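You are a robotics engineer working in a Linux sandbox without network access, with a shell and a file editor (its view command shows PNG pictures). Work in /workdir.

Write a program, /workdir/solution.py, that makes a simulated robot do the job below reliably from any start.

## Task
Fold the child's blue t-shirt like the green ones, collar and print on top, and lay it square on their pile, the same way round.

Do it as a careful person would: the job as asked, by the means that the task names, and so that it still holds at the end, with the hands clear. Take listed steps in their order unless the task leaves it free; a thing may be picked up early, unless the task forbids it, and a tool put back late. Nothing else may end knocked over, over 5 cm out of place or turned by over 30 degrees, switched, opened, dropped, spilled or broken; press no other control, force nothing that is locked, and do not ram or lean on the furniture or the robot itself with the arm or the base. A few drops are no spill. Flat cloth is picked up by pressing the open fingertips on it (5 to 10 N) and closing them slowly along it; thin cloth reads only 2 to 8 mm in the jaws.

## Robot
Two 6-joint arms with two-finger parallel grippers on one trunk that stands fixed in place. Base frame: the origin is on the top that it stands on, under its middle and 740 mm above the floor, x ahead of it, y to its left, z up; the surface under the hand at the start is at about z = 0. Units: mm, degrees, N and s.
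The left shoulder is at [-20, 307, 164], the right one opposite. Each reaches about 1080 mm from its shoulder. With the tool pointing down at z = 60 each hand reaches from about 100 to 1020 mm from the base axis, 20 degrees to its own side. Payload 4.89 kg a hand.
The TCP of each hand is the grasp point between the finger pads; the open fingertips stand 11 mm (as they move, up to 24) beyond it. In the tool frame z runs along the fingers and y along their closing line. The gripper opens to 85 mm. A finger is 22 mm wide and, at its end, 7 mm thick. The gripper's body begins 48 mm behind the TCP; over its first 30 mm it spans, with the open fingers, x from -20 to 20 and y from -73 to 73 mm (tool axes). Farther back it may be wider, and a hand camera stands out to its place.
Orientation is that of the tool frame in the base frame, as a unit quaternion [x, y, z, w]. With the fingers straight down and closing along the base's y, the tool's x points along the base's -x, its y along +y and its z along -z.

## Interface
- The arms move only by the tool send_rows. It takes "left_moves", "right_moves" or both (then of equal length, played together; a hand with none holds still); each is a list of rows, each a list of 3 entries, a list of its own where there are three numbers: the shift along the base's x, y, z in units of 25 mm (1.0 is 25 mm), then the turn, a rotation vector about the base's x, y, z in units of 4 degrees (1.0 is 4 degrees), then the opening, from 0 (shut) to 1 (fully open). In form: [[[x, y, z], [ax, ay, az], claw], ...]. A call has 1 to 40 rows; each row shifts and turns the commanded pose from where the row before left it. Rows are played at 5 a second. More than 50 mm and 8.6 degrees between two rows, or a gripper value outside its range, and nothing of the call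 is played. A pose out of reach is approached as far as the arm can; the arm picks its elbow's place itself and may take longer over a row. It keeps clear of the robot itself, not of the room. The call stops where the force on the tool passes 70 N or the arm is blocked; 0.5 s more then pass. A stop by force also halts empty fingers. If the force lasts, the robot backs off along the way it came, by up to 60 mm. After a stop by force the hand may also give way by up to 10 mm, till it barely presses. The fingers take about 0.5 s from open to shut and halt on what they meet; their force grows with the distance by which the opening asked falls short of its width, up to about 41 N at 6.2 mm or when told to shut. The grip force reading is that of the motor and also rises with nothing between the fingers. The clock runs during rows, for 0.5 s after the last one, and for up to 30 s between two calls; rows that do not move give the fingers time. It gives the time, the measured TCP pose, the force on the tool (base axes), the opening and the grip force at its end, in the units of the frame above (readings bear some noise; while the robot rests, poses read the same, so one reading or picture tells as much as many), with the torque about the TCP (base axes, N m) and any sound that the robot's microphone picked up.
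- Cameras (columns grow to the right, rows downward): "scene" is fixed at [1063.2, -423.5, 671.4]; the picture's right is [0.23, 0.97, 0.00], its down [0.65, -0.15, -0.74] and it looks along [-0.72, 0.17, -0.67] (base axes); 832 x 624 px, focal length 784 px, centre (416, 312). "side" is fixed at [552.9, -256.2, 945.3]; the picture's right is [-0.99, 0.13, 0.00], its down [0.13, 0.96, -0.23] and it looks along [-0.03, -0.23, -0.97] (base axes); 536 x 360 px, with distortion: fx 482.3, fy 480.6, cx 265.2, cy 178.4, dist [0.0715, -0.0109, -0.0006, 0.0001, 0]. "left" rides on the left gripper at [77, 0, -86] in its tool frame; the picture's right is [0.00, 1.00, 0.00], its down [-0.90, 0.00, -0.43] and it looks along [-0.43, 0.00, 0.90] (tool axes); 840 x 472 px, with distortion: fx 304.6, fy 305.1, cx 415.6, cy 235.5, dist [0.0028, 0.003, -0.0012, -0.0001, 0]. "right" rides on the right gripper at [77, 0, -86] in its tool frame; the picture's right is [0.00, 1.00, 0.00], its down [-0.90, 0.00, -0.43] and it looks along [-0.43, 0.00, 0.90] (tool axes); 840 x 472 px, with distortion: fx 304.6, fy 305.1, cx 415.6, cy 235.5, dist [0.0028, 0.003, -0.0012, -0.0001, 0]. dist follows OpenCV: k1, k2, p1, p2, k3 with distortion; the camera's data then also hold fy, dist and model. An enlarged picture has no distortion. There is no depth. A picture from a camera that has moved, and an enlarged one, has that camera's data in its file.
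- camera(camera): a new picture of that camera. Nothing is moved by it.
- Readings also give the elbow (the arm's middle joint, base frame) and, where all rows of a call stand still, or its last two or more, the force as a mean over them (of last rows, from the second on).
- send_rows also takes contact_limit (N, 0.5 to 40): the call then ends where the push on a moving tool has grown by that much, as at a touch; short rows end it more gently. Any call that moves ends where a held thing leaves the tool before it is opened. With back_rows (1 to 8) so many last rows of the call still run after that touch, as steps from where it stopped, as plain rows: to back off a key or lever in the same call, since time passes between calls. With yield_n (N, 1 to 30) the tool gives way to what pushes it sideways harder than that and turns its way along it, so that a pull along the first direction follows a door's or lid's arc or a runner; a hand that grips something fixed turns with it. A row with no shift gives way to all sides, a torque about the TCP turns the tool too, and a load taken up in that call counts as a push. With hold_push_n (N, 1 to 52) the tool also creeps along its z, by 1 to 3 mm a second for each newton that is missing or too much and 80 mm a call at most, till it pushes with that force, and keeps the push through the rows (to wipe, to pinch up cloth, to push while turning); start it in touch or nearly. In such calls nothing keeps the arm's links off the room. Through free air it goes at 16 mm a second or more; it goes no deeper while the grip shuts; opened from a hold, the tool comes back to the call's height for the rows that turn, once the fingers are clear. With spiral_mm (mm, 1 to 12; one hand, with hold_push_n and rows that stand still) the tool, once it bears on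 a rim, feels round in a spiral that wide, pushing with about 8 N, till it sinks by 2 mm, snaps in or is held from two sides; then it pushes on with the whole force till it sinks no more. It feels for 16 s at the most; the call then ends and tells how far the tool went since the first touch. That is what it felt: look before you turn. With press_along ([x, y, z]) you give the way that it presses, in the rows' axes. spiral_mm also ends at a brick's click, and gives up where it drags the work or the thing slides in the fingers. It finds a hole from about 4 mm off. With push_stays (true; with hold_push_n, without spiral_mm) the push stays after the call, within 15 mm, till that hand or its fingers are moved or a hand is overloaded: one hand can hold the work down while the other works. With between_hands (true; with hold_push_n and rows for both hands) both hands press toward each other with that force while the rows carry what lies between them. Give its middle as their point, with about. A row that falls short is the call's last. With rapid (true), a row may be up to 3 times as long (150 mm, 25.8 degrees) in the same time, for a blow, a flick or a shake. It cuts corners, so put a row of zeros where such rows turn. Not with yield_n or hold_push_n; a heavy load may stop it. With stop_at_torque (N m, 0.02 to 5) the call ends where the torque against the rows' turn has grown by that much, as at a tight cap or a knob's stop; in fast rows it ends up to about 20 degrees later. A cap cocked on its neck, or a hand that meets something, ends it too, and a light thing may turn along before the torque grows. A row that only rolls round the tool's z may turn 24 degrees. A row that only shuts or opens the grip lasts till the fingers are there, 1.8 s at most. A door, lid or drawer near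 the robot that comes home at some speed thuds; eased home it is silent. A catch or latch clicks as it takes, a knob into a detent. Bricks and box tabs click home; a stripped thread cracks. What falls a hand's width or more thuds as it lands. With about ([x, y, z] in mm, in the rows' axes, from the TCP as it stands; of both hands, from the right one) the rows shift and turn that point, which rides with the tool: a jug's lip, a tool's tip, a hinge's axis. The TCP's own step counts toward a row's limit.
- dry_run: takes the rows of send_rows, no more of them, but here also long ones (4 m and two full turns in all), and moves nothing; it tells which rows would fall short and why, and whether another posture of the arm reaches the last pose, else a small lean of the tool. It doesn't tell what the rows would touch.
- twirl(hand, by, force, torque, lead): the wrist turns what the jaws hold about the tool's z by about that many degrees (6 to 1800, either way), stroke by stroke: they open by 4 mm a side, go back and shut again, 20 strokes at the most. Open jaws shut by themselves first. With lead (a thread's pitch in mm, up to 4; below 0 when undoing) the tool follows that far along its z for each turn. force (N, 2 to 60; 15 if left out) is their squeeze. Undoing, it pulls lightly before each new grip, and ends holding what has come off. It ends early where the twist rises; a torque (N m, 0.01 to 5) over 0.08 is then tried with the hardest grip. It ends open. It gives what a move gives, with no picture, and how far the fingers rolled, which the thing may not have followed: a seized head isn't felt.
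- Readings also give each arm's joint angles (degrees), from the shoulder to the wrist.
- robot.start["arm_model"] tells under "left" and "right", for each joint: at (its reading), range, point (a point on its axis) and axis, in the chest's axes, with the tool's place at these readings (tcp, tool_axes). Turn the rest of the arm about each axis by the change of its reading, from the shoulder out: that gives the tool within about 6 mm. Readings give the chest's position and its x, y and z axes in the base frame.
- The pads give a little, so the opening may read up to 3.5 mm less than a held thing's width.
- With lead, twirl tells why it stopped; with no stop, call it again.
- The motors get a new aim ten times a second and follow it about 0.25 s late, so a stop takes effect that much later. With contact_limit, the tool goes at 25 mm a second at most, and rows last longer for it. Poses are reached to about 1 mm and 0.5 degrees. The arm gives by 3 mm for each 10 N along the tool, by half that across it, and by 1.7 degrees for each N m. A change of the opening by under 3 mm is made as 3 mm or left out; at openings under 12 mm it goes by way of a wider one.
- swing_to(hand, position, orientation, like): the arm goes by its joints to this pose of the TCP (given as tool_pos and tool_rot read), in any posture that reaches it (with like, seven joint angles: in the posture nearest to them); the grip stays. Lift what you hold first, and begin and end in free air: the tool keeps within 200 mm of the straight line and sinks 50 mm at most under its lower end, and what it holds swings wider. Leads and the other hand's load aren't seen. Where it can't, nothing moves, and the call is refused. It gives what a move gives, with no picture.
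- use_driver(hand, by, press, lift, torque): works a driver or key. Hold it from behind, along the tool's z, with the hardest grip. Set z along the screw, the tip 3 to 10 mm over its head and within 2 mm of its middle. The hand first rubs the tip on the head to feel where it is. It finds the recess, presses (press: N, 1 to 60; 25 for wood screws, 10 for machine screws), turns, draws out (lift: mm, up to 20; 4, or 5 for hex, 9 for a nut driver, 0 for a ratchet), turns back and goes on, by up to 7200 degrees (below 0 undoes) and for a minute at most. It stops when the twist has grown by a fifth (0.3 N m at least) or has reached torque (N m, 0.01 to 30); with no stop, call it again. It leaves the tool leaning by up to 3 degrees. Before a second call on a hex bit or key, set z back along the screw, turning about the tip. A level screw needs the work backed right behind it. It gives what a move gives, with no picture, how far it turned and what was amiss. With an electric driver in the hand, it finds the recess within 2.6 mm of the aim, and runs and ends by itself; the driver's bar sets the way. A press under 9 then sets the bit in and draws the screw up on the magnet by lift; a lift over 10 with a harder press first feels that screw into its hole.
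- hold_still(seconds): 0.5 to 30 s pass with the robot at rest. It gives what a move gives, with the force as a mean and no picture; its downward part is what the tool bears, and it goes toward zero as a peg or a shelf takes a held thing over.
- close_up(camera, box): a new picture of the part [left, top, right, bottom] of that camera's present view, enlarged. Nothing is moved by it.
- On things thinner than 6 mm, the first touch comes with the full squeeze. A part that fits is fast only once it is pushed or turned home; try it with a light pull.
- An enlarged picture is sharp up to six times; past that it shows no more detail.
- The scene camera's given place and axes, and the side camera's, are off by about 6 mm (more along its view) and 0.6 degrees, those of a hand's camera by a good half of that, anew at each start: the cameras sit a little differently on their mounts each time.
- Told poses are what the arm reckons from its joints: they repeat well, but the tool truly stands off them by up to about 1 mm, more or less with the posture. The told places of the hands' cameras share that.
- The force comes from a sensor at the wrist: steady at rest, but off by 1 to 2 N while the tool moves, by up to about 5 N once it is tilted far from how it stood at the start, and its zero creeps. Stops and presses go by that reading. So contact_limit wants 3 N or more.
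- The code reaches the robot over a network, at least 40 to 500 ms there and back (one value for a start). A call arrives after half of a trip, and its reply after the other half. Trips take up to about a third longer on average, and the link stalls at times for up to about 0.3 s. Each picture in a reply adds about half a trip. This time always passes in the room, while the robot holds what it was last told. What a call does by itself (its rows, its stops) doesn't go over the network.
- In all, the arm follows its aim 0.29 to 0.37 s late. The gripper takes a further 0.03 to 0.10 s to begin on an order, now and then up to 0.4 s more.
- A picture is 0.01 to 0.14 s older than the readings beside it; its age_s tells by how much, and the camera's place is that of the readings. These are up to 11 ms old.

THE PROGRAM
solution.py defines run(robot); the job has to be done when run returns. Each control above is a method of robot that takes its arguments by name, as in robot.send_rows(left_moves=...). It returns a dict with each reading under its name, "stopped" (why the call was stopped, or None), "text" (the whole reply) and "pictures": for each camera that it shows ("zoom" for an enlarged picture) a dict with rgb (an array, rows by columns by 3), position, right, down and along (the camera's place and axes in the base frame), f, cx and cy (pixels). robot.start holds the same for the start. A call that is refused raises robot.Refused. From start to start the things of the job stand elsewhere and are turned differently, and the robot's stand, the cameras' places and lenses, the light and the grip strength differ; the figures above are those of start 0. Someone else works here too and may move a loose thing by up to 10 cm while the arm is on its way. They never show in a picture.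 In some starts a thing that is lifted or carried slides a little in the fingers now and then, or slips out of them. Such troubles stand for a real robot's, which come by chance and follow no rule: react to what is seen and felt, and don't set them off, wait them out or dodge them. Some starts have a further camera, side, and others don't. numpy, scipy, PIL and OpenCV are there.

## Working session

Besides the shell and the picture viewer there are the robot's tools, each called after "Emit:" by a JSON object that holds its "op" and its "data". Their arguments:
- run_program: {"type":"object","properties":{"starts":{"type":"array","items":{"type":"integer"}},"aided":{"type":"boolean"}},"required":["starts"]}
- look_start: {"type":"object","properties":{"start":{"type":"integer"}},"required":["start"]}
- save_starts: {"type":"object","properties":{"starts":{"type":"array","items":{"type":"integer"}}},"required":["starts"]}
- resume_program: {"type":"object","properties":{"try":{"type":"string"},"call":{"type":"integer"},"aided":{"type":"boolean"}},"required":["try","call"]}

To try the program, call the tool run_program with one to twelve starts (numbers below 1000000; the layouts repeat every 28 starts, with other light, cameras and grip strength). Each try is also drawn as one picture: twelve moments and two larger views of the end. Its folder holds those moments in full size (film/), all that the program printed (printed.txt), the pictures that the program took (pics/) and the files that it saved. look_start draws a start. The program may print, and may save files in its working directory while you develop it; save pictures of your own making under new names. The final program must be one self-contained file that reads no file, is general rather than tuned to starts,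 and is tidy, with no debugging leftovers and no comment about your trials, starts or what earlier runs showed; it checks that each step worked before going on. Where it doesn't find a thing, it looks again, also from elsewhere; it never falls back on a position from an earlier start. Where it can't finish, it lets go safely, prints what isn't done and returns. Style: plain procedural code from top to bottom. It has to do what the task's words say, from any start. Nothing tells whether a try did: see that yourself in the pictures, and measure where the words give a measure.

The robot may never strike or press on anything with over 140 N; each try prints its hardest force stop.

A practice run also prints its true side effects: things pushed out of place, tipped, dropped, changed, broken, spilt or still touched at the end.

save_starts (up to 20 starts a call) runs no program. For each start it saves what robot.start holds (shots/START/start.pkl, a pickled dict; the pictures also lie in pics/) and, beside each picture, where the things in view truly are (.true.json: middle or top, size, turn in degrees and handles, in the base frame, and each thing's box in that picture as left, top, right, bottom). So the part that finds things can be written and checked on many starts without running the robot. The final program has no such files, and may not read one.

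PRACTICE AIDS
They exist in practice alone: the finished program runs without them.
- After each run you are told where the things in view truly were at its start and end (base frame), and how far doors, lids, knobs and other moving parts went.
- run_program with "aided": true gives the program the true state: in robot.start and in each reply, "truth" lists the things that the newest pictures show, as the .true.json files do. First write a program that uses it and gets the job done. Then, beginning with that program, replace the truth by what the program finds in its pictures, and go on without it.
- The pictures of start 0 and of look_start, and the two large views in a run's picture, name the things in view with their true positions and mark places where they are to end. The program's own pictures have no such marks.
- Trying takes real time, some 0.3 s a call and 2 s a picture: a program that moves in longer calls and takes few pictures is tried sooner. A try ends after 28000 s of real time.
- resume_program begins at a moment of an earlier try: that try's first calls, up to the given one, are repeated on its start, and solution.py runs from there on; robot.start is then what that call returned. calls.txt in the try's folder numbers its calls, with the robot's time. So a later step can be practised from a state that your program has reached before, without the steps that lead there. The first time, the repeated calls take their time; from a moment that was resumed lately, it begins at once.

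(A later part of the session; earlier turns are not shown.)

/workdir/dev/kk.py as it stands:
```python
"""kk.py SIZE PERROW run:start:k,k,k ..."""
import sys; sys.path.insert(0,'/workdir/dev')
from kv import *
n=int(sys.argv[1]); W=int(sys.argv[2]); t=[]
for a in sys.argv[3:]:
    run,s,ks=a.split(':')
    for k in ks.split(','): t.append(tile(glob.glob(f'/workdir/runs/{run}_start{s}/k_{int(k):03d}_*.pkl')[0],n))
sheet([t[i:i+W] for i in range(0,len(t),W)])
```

```bash
cd /workdir && for s in 1010 1051 1019 1043; do echo == $s; sed -n '/^packet/,/^pulls/p' runs/023_start$s/log.txt | grep -v "^   T\|pic\|^still" | cut -c1-200; done; echo; sed -n '/^beyond 1/,$p' runs/023_start1024/log.txt | grep -v "^   T\|pic\|^still" | head -14 | cut -c1-260;  export OMP_NUM_THREADS=1 OPENBLAS_NUM_THREADS=1; python dev/kk.py 370 5 023:1051:9,12,18,21,22,23,25,27 023:1010:22,25
```

```text
== 1010
packet (255 110) 12 182 223 11 185 37572
plan -119 (left (256 176 10 -78 0.0 0.0 40) (235 -215 61 -128 -40 30 0.0)) (right (283 49 10 -78 0.0 0.0 40) (155 -318 61 -128 -31 -8.6 0.0))
plan 14 (right (269 113 10 102 0.0 0.0 40) (195 -267 61 52 -40 30 0.0))
  #88 t=197.3 real 6 (l (400 470 323) w84.8 F (0.8 0.0 0.6) off2) (r (269 112 101) w39.6 F (0.4 -0.8 -0.1) off1) 
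dry every row is in reach
  #91 t=199.3 real 5 (r (270 112 31) w39.6 F (0.5 -0.8 1.0) off1) 
  #92 t=200.6 real 12 (r (270 112 29) w39.6 F (0.1 -1.2 3.8) off2) 
  #93 t=202.2 real 14 (r (270 112 28) w40.0 F (0.7 -1.2 5.8) off0) 
  #94 t=204.1 real 21 (r (269 112 28) w4.0 F (0.3 -0.3 2.9) off0) 
  #95 t=210.0 real 59 (r (20 -132 315) w4.0 F (0.7 0.4 -0.3) off1) 
pile now ((120 -213) 144 191 220)
  #98 t=215.9 real 66 (r (209 -278 76) w4.0 F (0.5 0.3 1.1) off1) 
  #99 t=217.7 real 14 (r (230 -288 155) w23.9 F (1.6 0.4 0.4) off1) 
  #100 t=220.2 real 16 (l (400 470 323) w84.8 F (0.6 0.0 0.3) off1) (r (193 -208 402) w85.1 F (0.6 -0.4 -0.1) off1) 
  #102 t=222.5 real 2 (l (400 470 323) w84.8 F (0.6 -0.1 0.7) off1) (r (353 -209 401) w85.1 F (0.0 -0.5 -0.1) off1) 
  #104 t=225.6 real 3 (l (400 470 323) w84.8 F (0.7 0.1 0.5) off1) (r (63 -210 400) w85.1 F (0.9 -0.5 0.3) off1) 
pulls (20 32 22 26) 9.1
== 1051
packet (215 -54) -0.8 183 223 -2.2 190 38608
plan -3.2 (left (231 11 22 -91 0.0 0.0 40) (335 91 61 -18 -16 -47 0.0)) (right (229 -120 35 89 0.0 0.0 40) (459 50 61 162 -16 -47 0.0))
plan 18 (left (230 -54 52 -91 0.0 0.0 40) (397 70 61 -18 -16 -47 0.0))
  #82 t=207.3 real 7 (l (230 -54 144) w40.0 F (-1.0 0.5 0.5) off1) (r (399 -470 323) w85.2 F (-0.5 -0.1 0.1) off2) 
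dry every row is in reach
  #85 t=210.0 real 6 (l (229 -54 74) w40.0 F (-0.3 0.5 0.8) off1) 
  #86 t=211.6 real 12 (l (229 -54 71) w40.0 F (-0.6 0.5 2.4) off1) 
  #87 t=213.4 real 15 (l (230 -54 69) w40.5 F (-1.2 0.9 5.9) off0) 
  #88 t=215.3 real 18 (l (229 -54 68) w0.0 F (-0.2 0.3 0.7) off0) 
  #89 t=217.5 real 15 (l (230 -53 159) w40.0 F (0.2 0.7 -0.2) off1) 
  #90 t=222.2 real 5 (l (399 471 325) w85.2 F (-0.2 0.4 0.3) off1) (r (388 -57 401) w85.2 F (-0.1 0.6 2.3) off1) 
packet (215 -54) 0.9 180 223 -2.2 189 38412
plan -8.1 (left (233 10 23 -89 0.0 0.0 48) (336 90 61 -18 -16 -47 0.0)) (right (235 -118 38 91 0.0 0.0 48) (458 50 61 162 -16 -47 0.0))
plan 18 (left (234 -54 52 -89 0.0 0.0 48) (397 70 61 -18 -16 -47 0.0))
  #92 t=228.4 real 5 (l (233 -54 143) w48.5 F (-0.5 0.0 0.6) off1) (r (399 -470 323) w85.2 F (-0.5 0.2 0.6) off1) 
dry every row is in reach
  #95 t=231.0 real 4 (l (233 -54 73) w48.5 F (-0.7 0.2 0.8) off1) 
  #96 t=232.6 real 15 (l (234 -53 70) w48.5 F (-1.1 0.7 3.5) off1) 
  #97 t=234.4 real 19 (l (234 -54 69) w48.8 F (-1.0 0.9 7.1) off0) 
  #98 t=236.4 real 24 (l (234 -53 70) w1.5 F (0.0 0.3 0.6) off0) 
  #99 t=242.6 real 59 (l (327 -138 316) w1.5 F (-0.9 1.0 0.0) off1) 
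pile now ((367 -7.4) -107 188 213)
  #102 t=249.0 real 51 (l (402 88 76) w1.5 F (-2.8 0.4 0.8) off1) 
  #103 t=251.0 real 14 (l (409 110 156) w23.6 F (-2.9 0.7 0.9) off1) 
  #104 t=254.6 real 4 (l (399 470 323) w85.2 F (-0.3 0.6 0.0) off0) (r (439 -19 401) w85.2 F (0.0 0.5 2.7) off1) 
pulls (39 0.0 55 9.4) 23
== 1019
packet (322 -73) -1.9 172 218 -1.1 180 36144
plan -74 (left (339 -14 10 -92 0.0 0.0 40) (424 -491 60 -115 -21 -25 0.0)) (right (335 -134 10 88 0.0 0.0 40) (374 -600 60 65 -45 21 0.0))
plan 11 (right (337 -74 10 88 0.0 0.0 40) (399 -545 60 65 -45 21 0.0))
  #77 t=225.0 real 6 (l (400 470 324) w85.1 F (1.0 -0.1 -0.3) off1) (r (337 -74 102) w39.9 F (0.1 -0.6 0.5) off1) 
dry every row is in reach
  #80 t=227.7 real 8 (r (336 -74 32) w40.3 F (-0.1 -1.1 1.5) off1) 
  #81 t=229.4 real 18 (r (337 -74 30) w40.3 F (-0.5 -1.2 2.6) off1) 
  #82 t=231.3 real 18 (r (337 -74 28) w40.3 F (-0.7 -0.5 6.9) off0) 
  #83 t=238.4 real 60 (r (336 -74 30) w7.6 F (-0.2 -0.5 5.4) off0) 
  #84 t=244.6 real 49 (r (204 -455 311) w4.0 F (-0.4 -1.1 -1.0) off1) 
pile now ((313 -508) 154 188 217)
  #87 t=251.2 real 63 (r (415 -553 76) w4.0 F (-2.3 -1.7 0.3) off2) 
  #88 t=253.3 real 21 (r (436 -563 156) w24.1 F (-2.0 -1.2 -0.3) off1) 
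  #89 t=256.4 real 5 (l (400 470 324) w85.1 F (0.7 -0.3 -0.1) off1) (r (388 -507 402) w85.1 F (-0.9 -1.6 0.7) off1) 
pulls (4.7 0.4 8.2 0.0) 4.4
== 1043
packet (332 25) -73 176 207 -73 179 34932
plan -403 (left (395 29 10 17 0.0 0.0 40) (539 -554 59 69 -32 -32 0.0)) (right (277 -7.6 10 17 0.0 0.0 40) (496 -670 59 69 -47 18 0.0))
plan 18 (right (336 10 10 17 0.0 0.0 40) (518 -612 59 69 -47 18 0.0))
  #72 t=183.1 real 3 (l (400 470 323) w84.9 F (-0.4 0.6 -0.8) off1) (r (336 10 102) w39.6 F (-0.3 -0.6 0.2) off2) 
dry every row is in reach
  #75 t=184.6 real 5 (r (336 11 32) w39.6 F (0.0 0.0 4.0) off1) 
  #76 t=185.9 real 12 (r (336 11 32) w39.9 F (-0.8 -0.1 4.8) off1) 
  #77 t=187.3 real 15 (r (336 11 31) w39.9 F (-0.5 -0.2 6.3) off0) 
  #78 t=190.0 real 33 (r (336 11 32) w4.5 F (-0.6 -0.5 3.2) off0) 
  #79 t=195.8 real 62 (r (327 -542 300) w3.6 F (-0.2 -0.7 -0.1) off0) 
pile now ((434 -579) 159 189 221)
  #82 t=201.0 real 59 (r (534 -619 74) w3.6 F (-2.0 -1.2 0.4) off2) 
  #83 t=202.7 real 11 (r (555 -628 154) w23.7 F (-1.2 -1.2 0.6) off2) 
  #84 t=205.6 real 4 (l (400 470 323) w84.9 F (-0.4 0.8 -0.8) off1) (r (510 -583 401) w85.2 F (-0.9 -0.8 -0.4) off2) 
pulls (11 5.3 8.8 0.0) 6.2

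beyond 1 69
beyond 1 144
plan 7.9 (left (174 -277 4.0 -180 -16 -0.1 28) (174 -174 16 -180 0.2 -40 0.0)) (right (433 -353 4.0 0.2 -7.1 -0.0 28) (432 -101 16 0.2 0.2 -40 0.0))
  #54 t=152.5 real 9 (l (185 -274 163) w28.1 F (0.9 0.9 -0.4) off1) (r (434 -354 164) w26.8 F (-0.3 -0.2 0.4) off2) 
  #55 t=153.8 real 2 (l (185 -266 170) w28.1 F (0.5 0.4 -0.6) off0) (r (434 -361 170) w26.8 F (0.0 -0.3 -0.1) off0) 
  #56 t=155.0 real 1 (l (184 -268 170) w28.1 F (0.9 0.6 -0.1) off0) (r (435 -353 164) w26.8 F (-0.2 -0.6 0.3) off0) 
  #57 t=156.3 real 1 (l (184 -243 194) w28.1 F (0.3 0.5 -0.6) off0) (r (435 -354 165) w26.8 F (-0.4 -0.6 0.1) off0) 
  #58 t=157.5 real 1 (l (184 -250 187) w28.1 F (0.6 0.6 -0.1) off1) (r (436 -354 165) w26.8 F (0.0 -0.9 0.9) off0) 
  #59 t=158.8 real 1 (l (184 -225 212) w28.1 F (0.5 0.7 -0.7) off0) (r (436 -379 190) w26.8 F (-0.3 -0.4 0.0) off0) 
  #60 t=164.7 real 5 (l (399 470 324) w85.2 F (-0.4 0.2 0.2) off0) (r (448 -127 402) w85.2 F (-0.6 -1.7 -0.5) off0) 
body (144 -127) 0.2
beyond 1 71
beyond 1 144
plan 8.1 (left (172 -273 4.0 -180 -16 -0.1 33) (172 -176 16 -180 0.2 -40 0.0)) (right (435 -347 4.0 0.2 -6.4 -0.0 33) (434 -104 16 0.2 0.2 -40 0.0))
```

View /workdir/tmp/m.jpg

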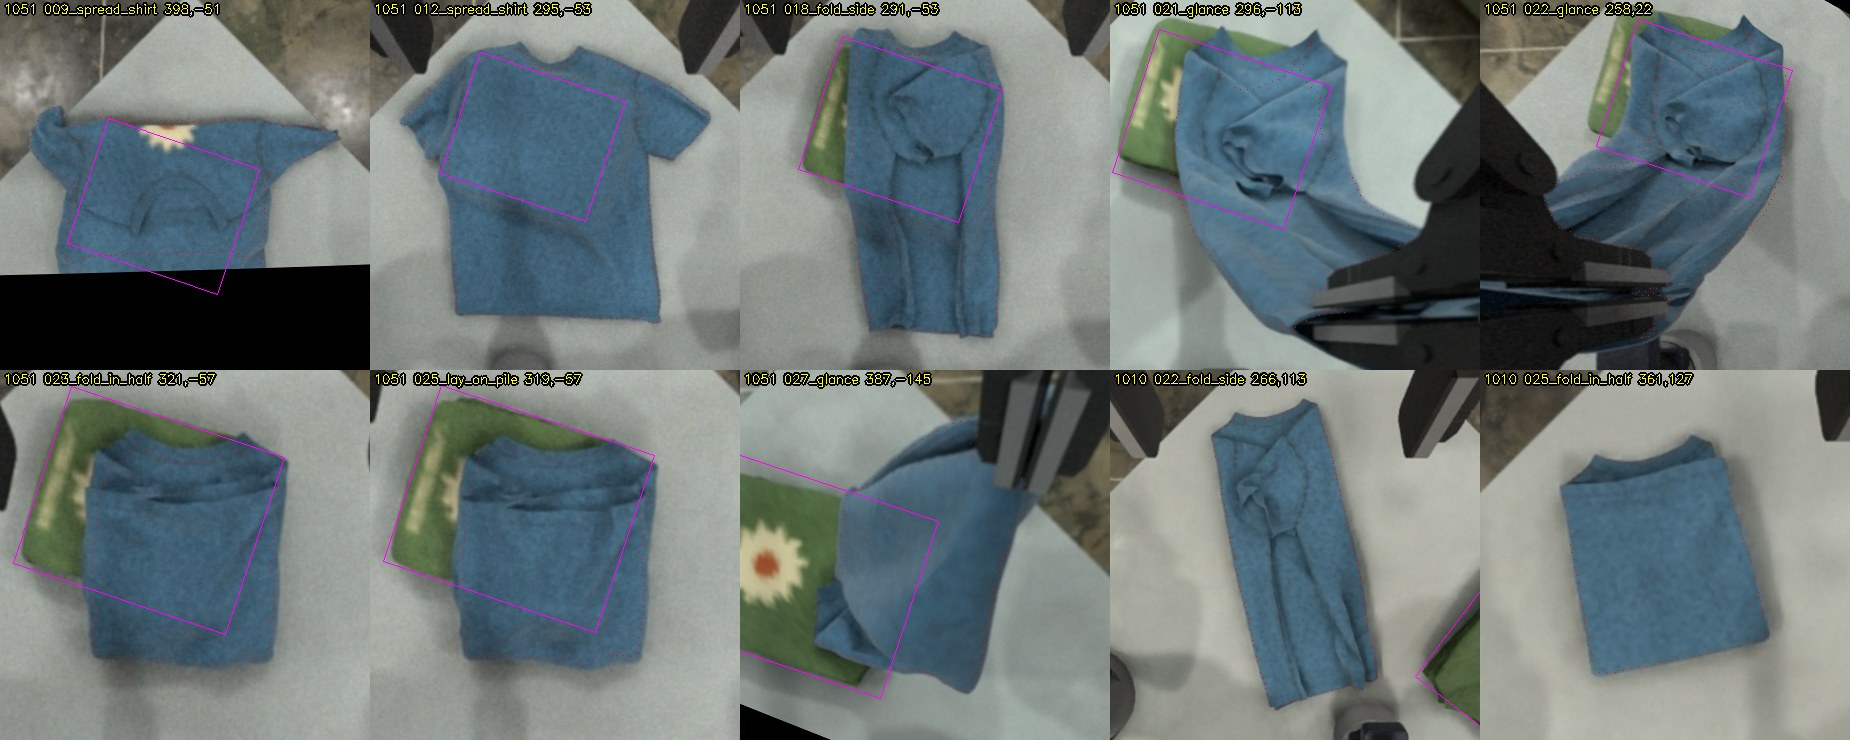

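```bash
cd /workdir; wc -l src/*.py; cat src/a_arm.py
```

```text
  307 src/a_arm.py
  230 src/b_see.py
  136 src/c_shape.py
  203 src/d_hold.py
  339 src/e_steps.py
   32 src/z_dev.py
 1247 total
"""Fold the blue t-shirt and lay it square on the pile of green ones.

The shirt is opened out by its sleeves and drawn flat, face down, by its hem. Its
sides are folded in, its hem is laid on its shoulders, and it is then lifted by
the fold and laid on the pile face up. Every step is followed by a look at the result.

Lengths are in mm and angles in degrees. A pose of a hand is the array
[x, y, z, yaw, lean x, lean y, opening]: x, y, z is where its shut fingertips are,
and the lean is how far the fingers point away from straight down, and whither.
"""
import itertools
import re
from types import SimpleNamespace

import cv2
import numpy as np
from scipy import ndimage
from scipy.spatial.transform import Rotation

HANDS = ("left", "right")
SIDE = {"left": 1, "right": -1}
SHOULDER = np.array([60.0, 420.0, 164.0])
MAST = (np.array([[0, 0, 0], [-10, 0, 60.0]]), np.array([[0, 0, 60], [-120, 0, 1000.0]]),
        np.array([45.0, 20.0]))
FEET = (((0, 0), 45), ((60, 420), 78), ((60, -420), 78))
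FINGERTIP = 24.0
OPEN = 85.0
TRAVEL_HEIGHT = 140.0
PARK = {hand: np.array([400, 470 * SIDE[hand], 300, 0, 0, 0, OPEN]) for hand in HANDS}

now = SimpleNamespace(robot=None, reply=None, pose={}, table=None, pile=None, draped=False)


class Unfinished(Exception):
    """The job cannot be carried further; the text says what is not done."""


# ---------------------------------------------------------------- plane geometry

def unit(vector):
    return vector / (np.linalg.norm(vector, axis=-1, keepdims=True) + 1e-9)


def toward(angle):
    return np.stack([np.cos(np.radians(angle)), np.sin(np.radians(angle))], -1)


def angle_of(vector):
    return np.degrees(np.arctan2(vector[..., 1], vector[..., 0]))


def wrap(angle):
    return (angle + 180) % 360 - 180


def frame(origin, angle):
    """Flat axes: 'along' points at the angle and 'across' to the right of it."""
    return SimpleNamespace(origin=np.array(origin, float), angle=float(angle),
                           along=toward(angle), across=toward(angle - 90))


def place(axes, across, along):
    return axes.origin + np.multiply.outer(across, axes.across) + np.multiply.outer(along, axes.along)


def measure(axes, points):
    return (points - axes.origin) @ axes.across, (points - axes.origin) @ axes.along


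def outside(box, points):
    """How far the points lie outside a rectangle (below zero inside it)."""
    across, along = measure(box, points)
    return np.maximum(np.abs(across) - box.width / 2, np.abs(along) - box.length / 2)


def from_feet(points):
    """How far the points lie from the nearest foot of the robot."""
    return np.min([np.linalg.norm(points - foot, axis=-1) - radius for foot, radius in FEET], 0)


# ---------------------------------------------------------------- model of the arms

def rotation(poses):
    lean = np.stack([poses[:, 5], -poses[:, 4], np.zeros(len(poses))], -1)
    return (Rotation.from_rotvec(lean, degrees=True)
            * Rotation.from_euler("z", poses[:, 3:4], degrees=True) * Rotation.from_quat([0, 1, 0, 0]))


def arm_shape(hand, poses):
    """The links as capsules (starts, ends, radii), the slack to the joints' ends, and the wrist's roll."""
    mirror = np.array([1, SIDE[hand], 1])
    up = np.array([0, 0, 1.0])
    x, y, z = np.moveaxis(rotation(poses).as_matrix(), 2, 0) * mirror
    tip = poses[:, :3] * mirror
    wrist = tip - 266 * z
    radius = np.linalg.norm((wrist - SHOULDER)[:, :2], axis=1)
    heading = angle_of(wrist - SHOULDER) + np.degrees(np.arcsin(134 / np.maximum(radius, 134)))
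    ahead = np.pad(toward(heading), ((0, 0), (0, 1)))
    inward = np.cross(ahead, up)
    link = unit(np.cross(inward, z))
    forearm = wrist - 100 * link - 134 * inward
    out, rise = ((forearm - SHOULDER) * ahead).sum(1), forearm[:, 2] - SHOULDER[2]
    span = np.hypot(out, rise)
    slope = np.arctan2(rise, out) + np.arccos(np.clip((425 ** 2 + span ** 2 - 392 ** 2) / (850 * span), -1, 1))
    root = np.broadcast_to(SHOULDER, tip.shape)
    elbow = root + 425 * (ahead * np.cos(slope)[:, None] + up * np.sin(slope)[:, None])
    nominal = SIDE[hand] * poses[:, 3] - heading
    roll = np.degrees(np.arctan2((np.cross(link, x) * z).sum(1), -(link * x).sum(1)))
    roll = nominal + wrap(roll - nominal)
    slack = np.min([803 - span, span - 130, radius - 160, 2 * (171 - np.abs(roll))], 0)
    jaws = poses[:, 6:7] / 2
    links = [(root - 164 * up, root + 20 * up, 65),
             (root + 38 * inward, root + 158 * inward, 60),
             (root + 138 * inward, elbow + 138 * inward, 50),
             (elbow + 27 * inward, elbow + 147 * inward, 55),
             (elbow + 7 * inward, forearm + 7 * inward, 38),
             (forearm - 13 * inward, forearm + 127 * inward, 40),
             (wrist - 120 * link, wrist, 40),
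             (wrist - 20 * z, tip - 124 * z, 42),
             (tip - 89 * z - (jaws + 18) * y, tip - 89 * z + (jaws + 18) * y, 20),
             (tip - 19 * z - jaws * y, tip - 19 * z + jaws * y, 13),
             (tip - 116 * z + 80 * x, tip - 134 * z + 60 * x, 22)]
    starts, ends, radii = zip(*links)
    return (np.stack(starts, 1) * mirror, np.stack(ends, 1) * mirror, np.array(radii, float)), slack, roll


def part(capsules, which):
    return capsules[0][..., which, :], capsules[1][..., which, :], capsules[2][which]


def gap(one, other):
    """The least distance between two sets of capsules, pose by pose."""
    u = (one[1] - one[0])[..., :, None, :]
    v = (other[1] - other[0])[..., None, :, :]
    w = one[0][..., :, None, :] - other[0][..., None, :, :]
    uu, uv, vv, uw, vw = [(a * b).sum(-1) + 1e-6 for a, b in ((u, u), (u, v), (v, v), (u, w), (v, w))]
    s = np.clip((uv * vw - vv * uw) / (uu * vv - uv * uv + 1e-6), 0, 1)
    t = np.clip((uv * s + vw) / vv, 0, 1)
    s = np.clip((uv * t - uw) / uu, 0, 1)
    apart = np.linalg.norm(w + u * s[..., None] - v * t[..., None], axis=-1)
    return (apart - one[2][:, None] - other[2]).min((-1, -2))


def arm_room(hand, poses):
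    """How much room an arm has at each pose, to its joints' ends, to itself and to the mast."""
    links, slack, _ = arm_shape(hand, poses)
    return np.min([slack, gap(part(links, slice(5, None)), part(links, slice(3))) - 34,
                   gap(part(links, slice(2, None)), MAST) - 15], 0)


def rooms(poses):
    """The room between the arms and that of each arm, pose by pose."""
    between = gap(*[arm_shape(hand, poses[hand])[0] for hand in HANDS]) - 10
    return np.array([between, *[arm_room(hand, poses[hand]) for hand in HANDS]])


def eased(hand, poses, first_toward=None):
    """The poses with the least and steadiest added lean that gives the arm room, and the amounts added.

    The first pose may be held to lean only toward a given angle, or away from it.
    """
    angles = np.arange(0, 360, 30) + (first_toward or 0)
    leans = np.vstack([[0, 0]] + [amount * toward(angles) for amount in range(4, 53, 4)])
    added = np.linalg.norm(leans, axis=1)
    tries = np.array(poses, float)[:, None] + np.pad(leans, ((0, 0), (4, 1)))
    cost = 0.3 * added - np.minimum(arm_room(hand, tries.reshape(-1, 7)), 14).reshape(len(tries), -1)
    if first_toward is not None:
        cost[0, np.abs(leans @ toward(first_toward + 90)) > 1] = np.inf
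    jumps = 0.02 * ((leans[:, None] - leans) ** 2).sum(-1)
    for step in range(1, len(tries)):
        cost[step] += (cost[step - 1] + jumps).min(1)
    picks = [np.argmin(cost[-1])]
    for earlier in cost[-2::-1]:
        picks.insert(0, np.argmin(earlier + jumps[picks[0]]))
    return tries[np.arange(len(tries)), picks], added[picks]


# ---------------------------------------------------------------- moving

def finger_reach(opening):
    """How far the fingertips stand beyond the TCP at this opening."""
    return FINGERTIP - 57 + np.sqrt(57 ** 2 - max(opening / 2 - 6, 0) ** 2)


def read_pose(hand, opening):
    """The commanded pose, from the reading and from what the arm has given to the force."""
    turn = Rotation.from_quat(now.reply[hand + "_tool_rot"])
    force = np.array(now.reply[hand + "_ft_force"])
    give = force * [0.2, 0.2, 0.3] if np.linalg.norm(force) > 3 else 0
    fingers = turn.apply([0, 0, 1.0])
    lean = unit(fingers[:2]) * np.degrees(np.arccos(np.clip(-fingers[2], -1, 1)))
    upright = Rotation.from_rotvec([-lean[1], lean[0], 0], degrees=True) * turn
    pose = np.r_[now.reply[hand + "_tool_pos"] - np.asarray(give) + FINGERTIP * fingers,
                 angle_of(upright.apply([-1.0, 0, 0])), lean, opening]
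    pose[3] -= 360 * SIDE[hand] * np.round(arm_shape(hand, pose[None])[2][0] / 360)
    return pose


def sample(ways, pace=45.0):
    """Rows' poses along ways of equally many waypoints, both hands keeping step."""
    rows = {hand: [way[0]] for hand, way in ways.items()}
    for leg in range(1, len(next(iter(ways.values())))):
        steps = np.array([way[leg] - way[leg - 1] for way in ways.values()])
        count = int(np.ceil(max(np.linalg.norm(steps[:, :3], axis=1).max() / pace,
                                np.linalg.norm(steps[:, 3:6], axis=1).max() / 7.8, 1)))
        for hand, way in ways.items():
            rows[hand].extend(np.linspace(way[leg - 1], way[leg], count + 1)[1:])
    return {hand: np.array(poses) for hand, poses in rows.items()}


def rows_for(ways):
    """The rows that take the hands from where they are through these poses."""
    rows = {}
    for hand, poses in ways.items():
        poses = np.vstack([now.pose[hand], poses])
        turns = rotation(poses)
        shifts = np.diff(poses[:, :3] - turns.apply([0, 0, FINGERTIP]), axis=0) / 25
        twists = (turns[1:] * turns[:-1].inv()).as_rotvec(degrees=True) / 4
        rows[hand + "_moves"] = [[shift.tolist(), twist.tolist(), float(np.clip(opening / OPEN, 0, 1))]
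                                 for shift, twist, opening in zip(shifts, twists, poses[1:, 6])]
    return rows


def in_reach(ways):
    """Whether the robot itself finds these waypoints in reach, going on from where the hands are."""
    poses = sample(ways, 20)
    picks = np.linspace(0, len(next(iter(poses.values()))) - 1, 40).astype(int)
    text = now.robot.dry_run(**rows_for({hand: poses[hand][picks] for hand in ways}))["text"]
    note("dry", text[:300])  #D
    return "fall short" not in text


def holds(hand):
    return now.pose[hand][6] == 0 and now.reply[hand + "_width"] > 0.8


def move(ways, pace=45.0, **options):
    """Move the hands through these waypoints. Tells whether they got there with what they held."""
    held = [hand for hand in ways if holds(hand) and ways[hand][-1][6] == 0]
    ahead = sample({hand: [now.pose[hand], *way] for hand, way in ways.items()}, pace)
    ahead = {hand: poses[1:] for hand, poses in ahead.items()}
    for _ in range(12):
        now.reply = now.robot.send_rows(**rows_for({hand: poses[:40] for hand, poses in ahead.items()}), **options)
        stopped, arrived = now.reply["stopped"], True
        for hand, poses in ahead.items():
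            aim = poses[:40][-1]
            reached = read_pose(hand, aim[6])
            short = np.linalg.norm(reached[:3] - aim[:3]) > 12
            now.pose[hand] = reached if stopped or short or "hold_push_n" in options else aim
            arrived &= not short or "hold_push_n" in options
        if not all(holds(hand) for hand in held):
            return False
        if stopped and "left the tool" in stopped:
            row = re.search(r"row (\d+)", stopped)
            done = int(row.group(1)) if row else 1
            ahead = {hand: [now.pose[hand], *poses[min(done, len(poses) - 1):]] for hand, poses in ahead.items()}
            ahead = {hand: poses[1:] for hand, poses in sample(ahead, pace + 1).items()}
        elif stopped or not arrived:
            return False
        else:
            ahead = {hand: poses[40:] for hand, poses in ahead.items()}
            if not len(next(iter(ahead.values()))):
                return True
    return False


def changed(pose, shift=(0, 0, 0), opening=None):
    return np.r_[pose[:3] + shift, pose[3:6], pose[6] if opening is None else opening]


def swing(hand, start, goal, count):
    """Waypoints from pose to pose that go round the arm's own base, above the things on the table."""
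    base = SHOULDER[:2] * [1, SIDE[hand]]
    ends = np.array([start, goal])
    ends[:, 2] = np.maximum(ends[:, 2], TRAVEL_HEIGHT)
    ends[:, :2] = [[np.linalg.norm(end - base), angle_of(end - base)] for end in ends[:, :2]]
    way = np.linspace(ends[0], ends[1], count)
    way[:, :2] = base + way[:, :1] * toward(way[:, 1])
    return [start, *way, goal]


def travel(goals):
    """Bring the empty hands to these poses by a way that has room; a hand with no goal is parked."""
    goals = {hand: goals.get(hand, PARK[hand]) for hand in HANDS}
    left, right = [{hand: goals[hand]} for hand in HANDS]
    park_left, park_right = [{hand: PARK[hand]} for hand in HANDS]
    routes = ([goals], [left, right], [right, left], [park_left, right, left], [park_right, left, right],
              [PARK, goals], [park_left, park_right, goals], [park_right, park_left, goals])
    for _ in range(3):
        best = None
        for number, route in enumerate(routes):
            ways = {hand: [now.pose[hand]] for hand in HANDS}
            for leg in route:
                count = 2 + int(max(np.linalg.norm(leg[hand][:3] - ways[hand][-1][:3]) for hand in leg) / 130)
                for hand, way in ways.items():
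                    way += swing(hand, way[-1], leg[hand], count)[1:] if hand in leg else [way[-1]] * (count + 1)
            score = min(rooms(sample(ways)).min(), 20) - 0.5 * number
            if best is None or score > best[0]:
                best = score, ways
        moving = [i for i in range(1, len(best[1]["left"]))
                  if any(np.abs(way[i] - way[i - 1]).max() > 0.5 for way in best[1].values())]
        if not moving or move({hand: [way[i] for i in moving] for hand, way in best[1].items()}):
            return True
        move({hand: [changed(now.pose[hand], (0, 25 * SIDE[hand], 25))] for hand in HANDS})
    return False
```

```bash
cd /workdir; cat src/d_hold.py
```

```text
# ---------------------------------------------------------------- holding cloth

UPRIGHT = (0, 0)


def off_edge(spot, closing, opening):
    """Zero where no fingertip comes near an edge of the pile, and less the nearer one does."""
    reach = opening / 2 + 7
    distance = outside(now.pile, place(frame(spot, closing), *np.meshgrid([-11, 11], [-reach, 0, reach])))
    return min(max(distance.min() - 10, -distance.max() - 2), 0)


def on_one_level(choices, opening):
    """The first of these (spot, closing angle) pairs at which no fingertip is near an edge of the pile."""
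    return max(choices, key=lambda choice: off_edge(*choice, opening))


def grip(spot, closing, opening, thickness, way, turns=(0,)):
    """A pinch and the way to carry it.

    The jaws close along the angle 'closing', or turned from it by one of 'turns'.
    A waypoint is (place, height, lean, turn of the wrist since the pinch).
    """
    margins = np.array([off_edge(spot, closing + turn, opening) for turn in turns])
    turns = np.array(turns)[margins > margins.max() - 2]
    fingers = spot + toward(closing + np.r_[turns, turns + 180]) * opening / 2
    height = max(ground(fingers, 10).max(), under_cloth(spot)) + thickness
    poses = [np.r_[spot, height, 0, UPRIGHT, opening]]
    poses += [np.r_[point, z, turn, lean, 0] for point, z, lean, turn in way]
    return SimpleNamespace(way=np.array(poses), closing=closing, turns=turns)


def ways_for(hand, job):
    """The few best ways for this hand to carry out a grip: their costs, the eased ways and the plain ones."""
    found = []
    for turn, flip in itertools.product(job.turns, (90, -90)):
        plain = job.way.copy()
        plain[:, 3] += job.closing + turn + flip
        roll = arm_shape(hand, plain)[2]
        plain[:, 3] -= 360 * SIDE[hand] * np.round((roll.max() + roll.min()) / 720)
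        way, leans = eased(hand, plain, job.closing + turn + 90)
        cost = 0.15 * abs(turn) + 0.15 * leans[0] + 0.15 * np.mean(leans)
        found.append((min(arm_room(hand, way).min(), 14) - cost, cost, way, plain))
    return [entry[1:] for entry in sorted(found, key=lambda entry: -entry[0])[:4]]


def relaxed(plan):
    """A plan for two hands, with as little lean and twist added as gives both arms room at every waypoint."""
    plain = np.array([sample(plan, 80)[hand] for hand in HANDS])
    plain[:, 1:, 6] = 0
    count, sideways = plain.shape[1], toward(plain[:, 0, 3])
    added, chance = np.zeros((2, count, 3)), np.random.default_rng(0)
    for step in np.geomspace(12, 1, 60):
        tries = added + step * chance.normal(size=(12, 2, 1, 3)) * (chance.random((12, 2, 1, 3)) < 0.6)
        tries[0] = added
        tries[:, :, 0, 0] = 0
        tries[:, :, 0, 1:] = sideways * (tries[:, :, 0, 1:] * sideways).sum(-1, keepdims=True)
        poses = plain + np.pad(tries, ((0, 0), (0, 0), (0, 0), (3, 1)))
        room = rooms(dict(zip(HANDS, poses.swapaxes(0, 1).reshape(2, -1, 7)))).reshape(3, -1, count)
        kinks = tries - ndimage.uniform_filter1d(added, 3, axis=1, mode="nearest")
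        cost = (np.minimum(room - 18, 0) ** 2).sum(0) + (0.01 * tries ** 2 + 0.4 * kinks ** 2).sum((1, 3))
        added = tries[cost.argmin(0), :, np.arange(count)].swapaxes(0, 1)
    return dict(zip(HANDS, plain + np.pad(added, ((0, 0), (0, 0), (3, 1)))))


def merit_of(plan, cost):
    count = len(next(iter(plan.values())))
    poses = sample({hand: plan.get(hand, [PARK[hand]] * count) for hand in HANDS}, 20)
    least, crossed = rooms(poses).min(), (poses["right"] - poses["left"])[:, 1].max()
    return min(least, 14) + 0.05 * min(least, 80) + 2 * min(least, 0) - 0.2 * max(crossed - 150, 0) - cost


def plan_grips(*jobs, fittings=2):
    """Share one or two grips out to the hands. Gives each hand's way, and the plan's merit.

    Where two arms are short of room, their leans are fitted to each other in so many of the best plans.
    """
    plans, to_fit = [], []
    for hands in itertools.permutations(HANDS, len(jobs)):
        found = []
        for choice in itertools.product(*[ways_for(hand, job) for hand, job in zip(hands, jobs)]):
            costs, ways, plain = zip(*choice)
            plan = dict(zip(hands, ways))
            found.append((merit_of(plan, sum(costs)), plan, sum(costs), dict(zip(hands, plain))))
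        found.sort(key=lambda entry: -entry[0])
        plans.append(found[0][:2])
        to_fit += found[:fittings * (len(jobs) - 1)]
    for _, _, cost, plain in sorted(to_fit, key=lambda entry: -entry[0]):
        if max(merit for merit, _ in plans) < 10 - cost:
            fitted = relaxed(plain)
            leans = np.linalg.norm([fitted[hand][[0, -1], 4:6] - plain[hand][[0, -1], 4:6] for hand in HANDS], axis=-1)
            plans.append((merit_of(fitted, max(cost, leans.sum(0) @ [0.3, 0.1])), fitted))
    merit, plan = max(plans, key=lambda entry: entry[0])
    note("plan", merit, *[(hand, way[0], way[-1]) for hand, way in plan.items()])  #D
    return plan, merit


def still_there(plan, seen):
    """Whether the hands' cameras, close above their spots, see the shirt where it was seen before."""
    for hand, way in plan.items():
        view = top_view(hand, seen.height)
        near = (np.linalg.norm(GRID - way[0][:2], axis=-1) < 90) & (view != UNSEEN) & (seen.view != UNSEEN)
        bare = shrunk((view == TABLE) | (view == GREEN), 2)
        wrong = near & (bare & shrunk(seen.mask, 7) | (view == BLUE) & ~grown(seen.mask, 11))
        note("still", hand, area(wrong), area(near))  #D
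        if area(wrong) > 900 and np.linalg.norm(way[0][4:6]) < 30:
            return False
    return True


def along_fingers(pose, distance):
    return rotation(pose[None]).apply([0, 0, distance])[0]


def touching(pose):
    """The pose at which the open fingertips touch where the shut ones would."""
    corner = 11 * np.sin(np.radians(np.linalg.norm(pose[4:6])))
    return changed(pose, along_fingers(pose, FINGERTIP - finger_reach(pose[6])) + [0, 0, corner])


def hover(plan):
    return travel({hand: changed(touching(way[0]), (0, 0, 70)) for hand, way in plan.items()})


def pinch(plan, seen):
    """Press the open fingertips on the cloth and close them. Tells whether every hand has cloth."""
    if not hover(plan) or not still_there(plan, seen):
        return False
    in_reach(plan)  #D
    spots = {hand: touching(way[0]) for hand, way in plan.items()}
    move({hand: [spot] for hand, spot in spots.items()}, pace=25)
    for rows in (3, 4, 6, 8, 12):
        move({hand: [now.pose[hand]] * rows for hand in plan}, hold_push_n=7, press_along=[0, 0, -1])
        if min(now.reply[hand + "_ft_force"][2] for hand in plan) > 5:
            break
    opening = max(spot[6] for spot in spots.values())
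    steps = [share * opening for share in (0.7, 0.45) if share * opening > 13] + [0]
    move({hand: [changed(now.pose[hand], along_fingers(now.pose[hand], finger_reach(opening) - finger_reach(step)), step)
                 for step in steps] for hand in plan})
    if all(holds(hand) for hand in plan):
        return True
    release(plan, opening)
    return False


def release(hands, opening=24):
    """Open the jaws and draw the fingers out of the cloth."""
    ways = {}
    for hand in hands:
        opened = changed(now.pose[hand], opening=opening)
        back = along_fingers(opened, -30)
        ways[hand] = [opened, *eased(hand, [changed(opened, back + [0, 0, rise]) for rise in (8, 60)])[0]]
    move(ways)


def carry(plan, first=1, last=None, pace=45.0):
    return move({hand: way[first:last] for hand, way in plan.items()}, pace)


def put_down(plan, backward):
    """After a mishap, lower what is still held along the rest of its way, or back along the way it came."""
    at = np.argmin(sum(np.linalg.norm(way[:, :3] - now.pose[hand][:3], axis=1) for hand, way in plan.items()))
    ways = {hand: way[max(at - 1, 0)::-1] if backward else way[min(at + 1, len(way) - 1):] for hand, way in plan.items()}
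    move({hand: [changed(pose, (0, 0, 4), 0) for pose in way] for hand, way in ways.items()})


def stretch(plan, at):
    """Draw the hands apart, by way of waypoint 'at', till the cloth is taut; they then stay as far apart."""
    middle = np.mean([now.pose[hand][:2] for hand in HANDS], 0)
    outward = {hand: np.r_[unit(now.pose[hand][:2] - middle), 0] for hand in HANDS}
    move({hand: [way[at], changed(way[at], 22 * outward[hand])] for hand, way in plan.items()}, pace=10, contact_limit=3)
    for hand, way in plan.items():
        way[at:, :3] += outward[hand] * ((now.pose[hand][:3] - way[at, :3]) @ outward[hand] - 4)
    return all(holds(hand) for hand in HANDS)


def lay_out(plan):
    """Lift, stretch and lay down what both hands hold. Tells whether they kept hold of it."""
    apart = np.linalg.norm((plan["left"] - plan["right"])[:, :2], axis=1)
    taut_at = np.flatnonzero(np.abs(apart - apart[-1]) > 1)[-1] + 1
    kept = carry(plan, 1, taut_at) and stretch(plan, taut_at) and carry(plan, taut_at + 1, pace=40)
    if not kept:
        put_down(plan, backward=False)
    release(plan, 36)
    return kept


def finish_fold(plan, kept):
    """Let go at the end of a fold, or take the fold back first if a hand has lost its cloth."""
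    if not kept:
        put_down(plan, backward=True)
    release(plan)


def let_go():
    """Set down whatever the hands still hold, and take them clear."""
    holding = {hand: now.pose[hand] for hand in HANDS if holds(hand)}
    if holding:
        sink = min(pose[2] - ground(pose[:2], 60) - 30 for pose in holding.values())
        move({hand: [changed(pose, (0, 0, -max(sink, 0)))] for hand, pose in holding.items()})
        release(holding, 40)
    travel({})
```

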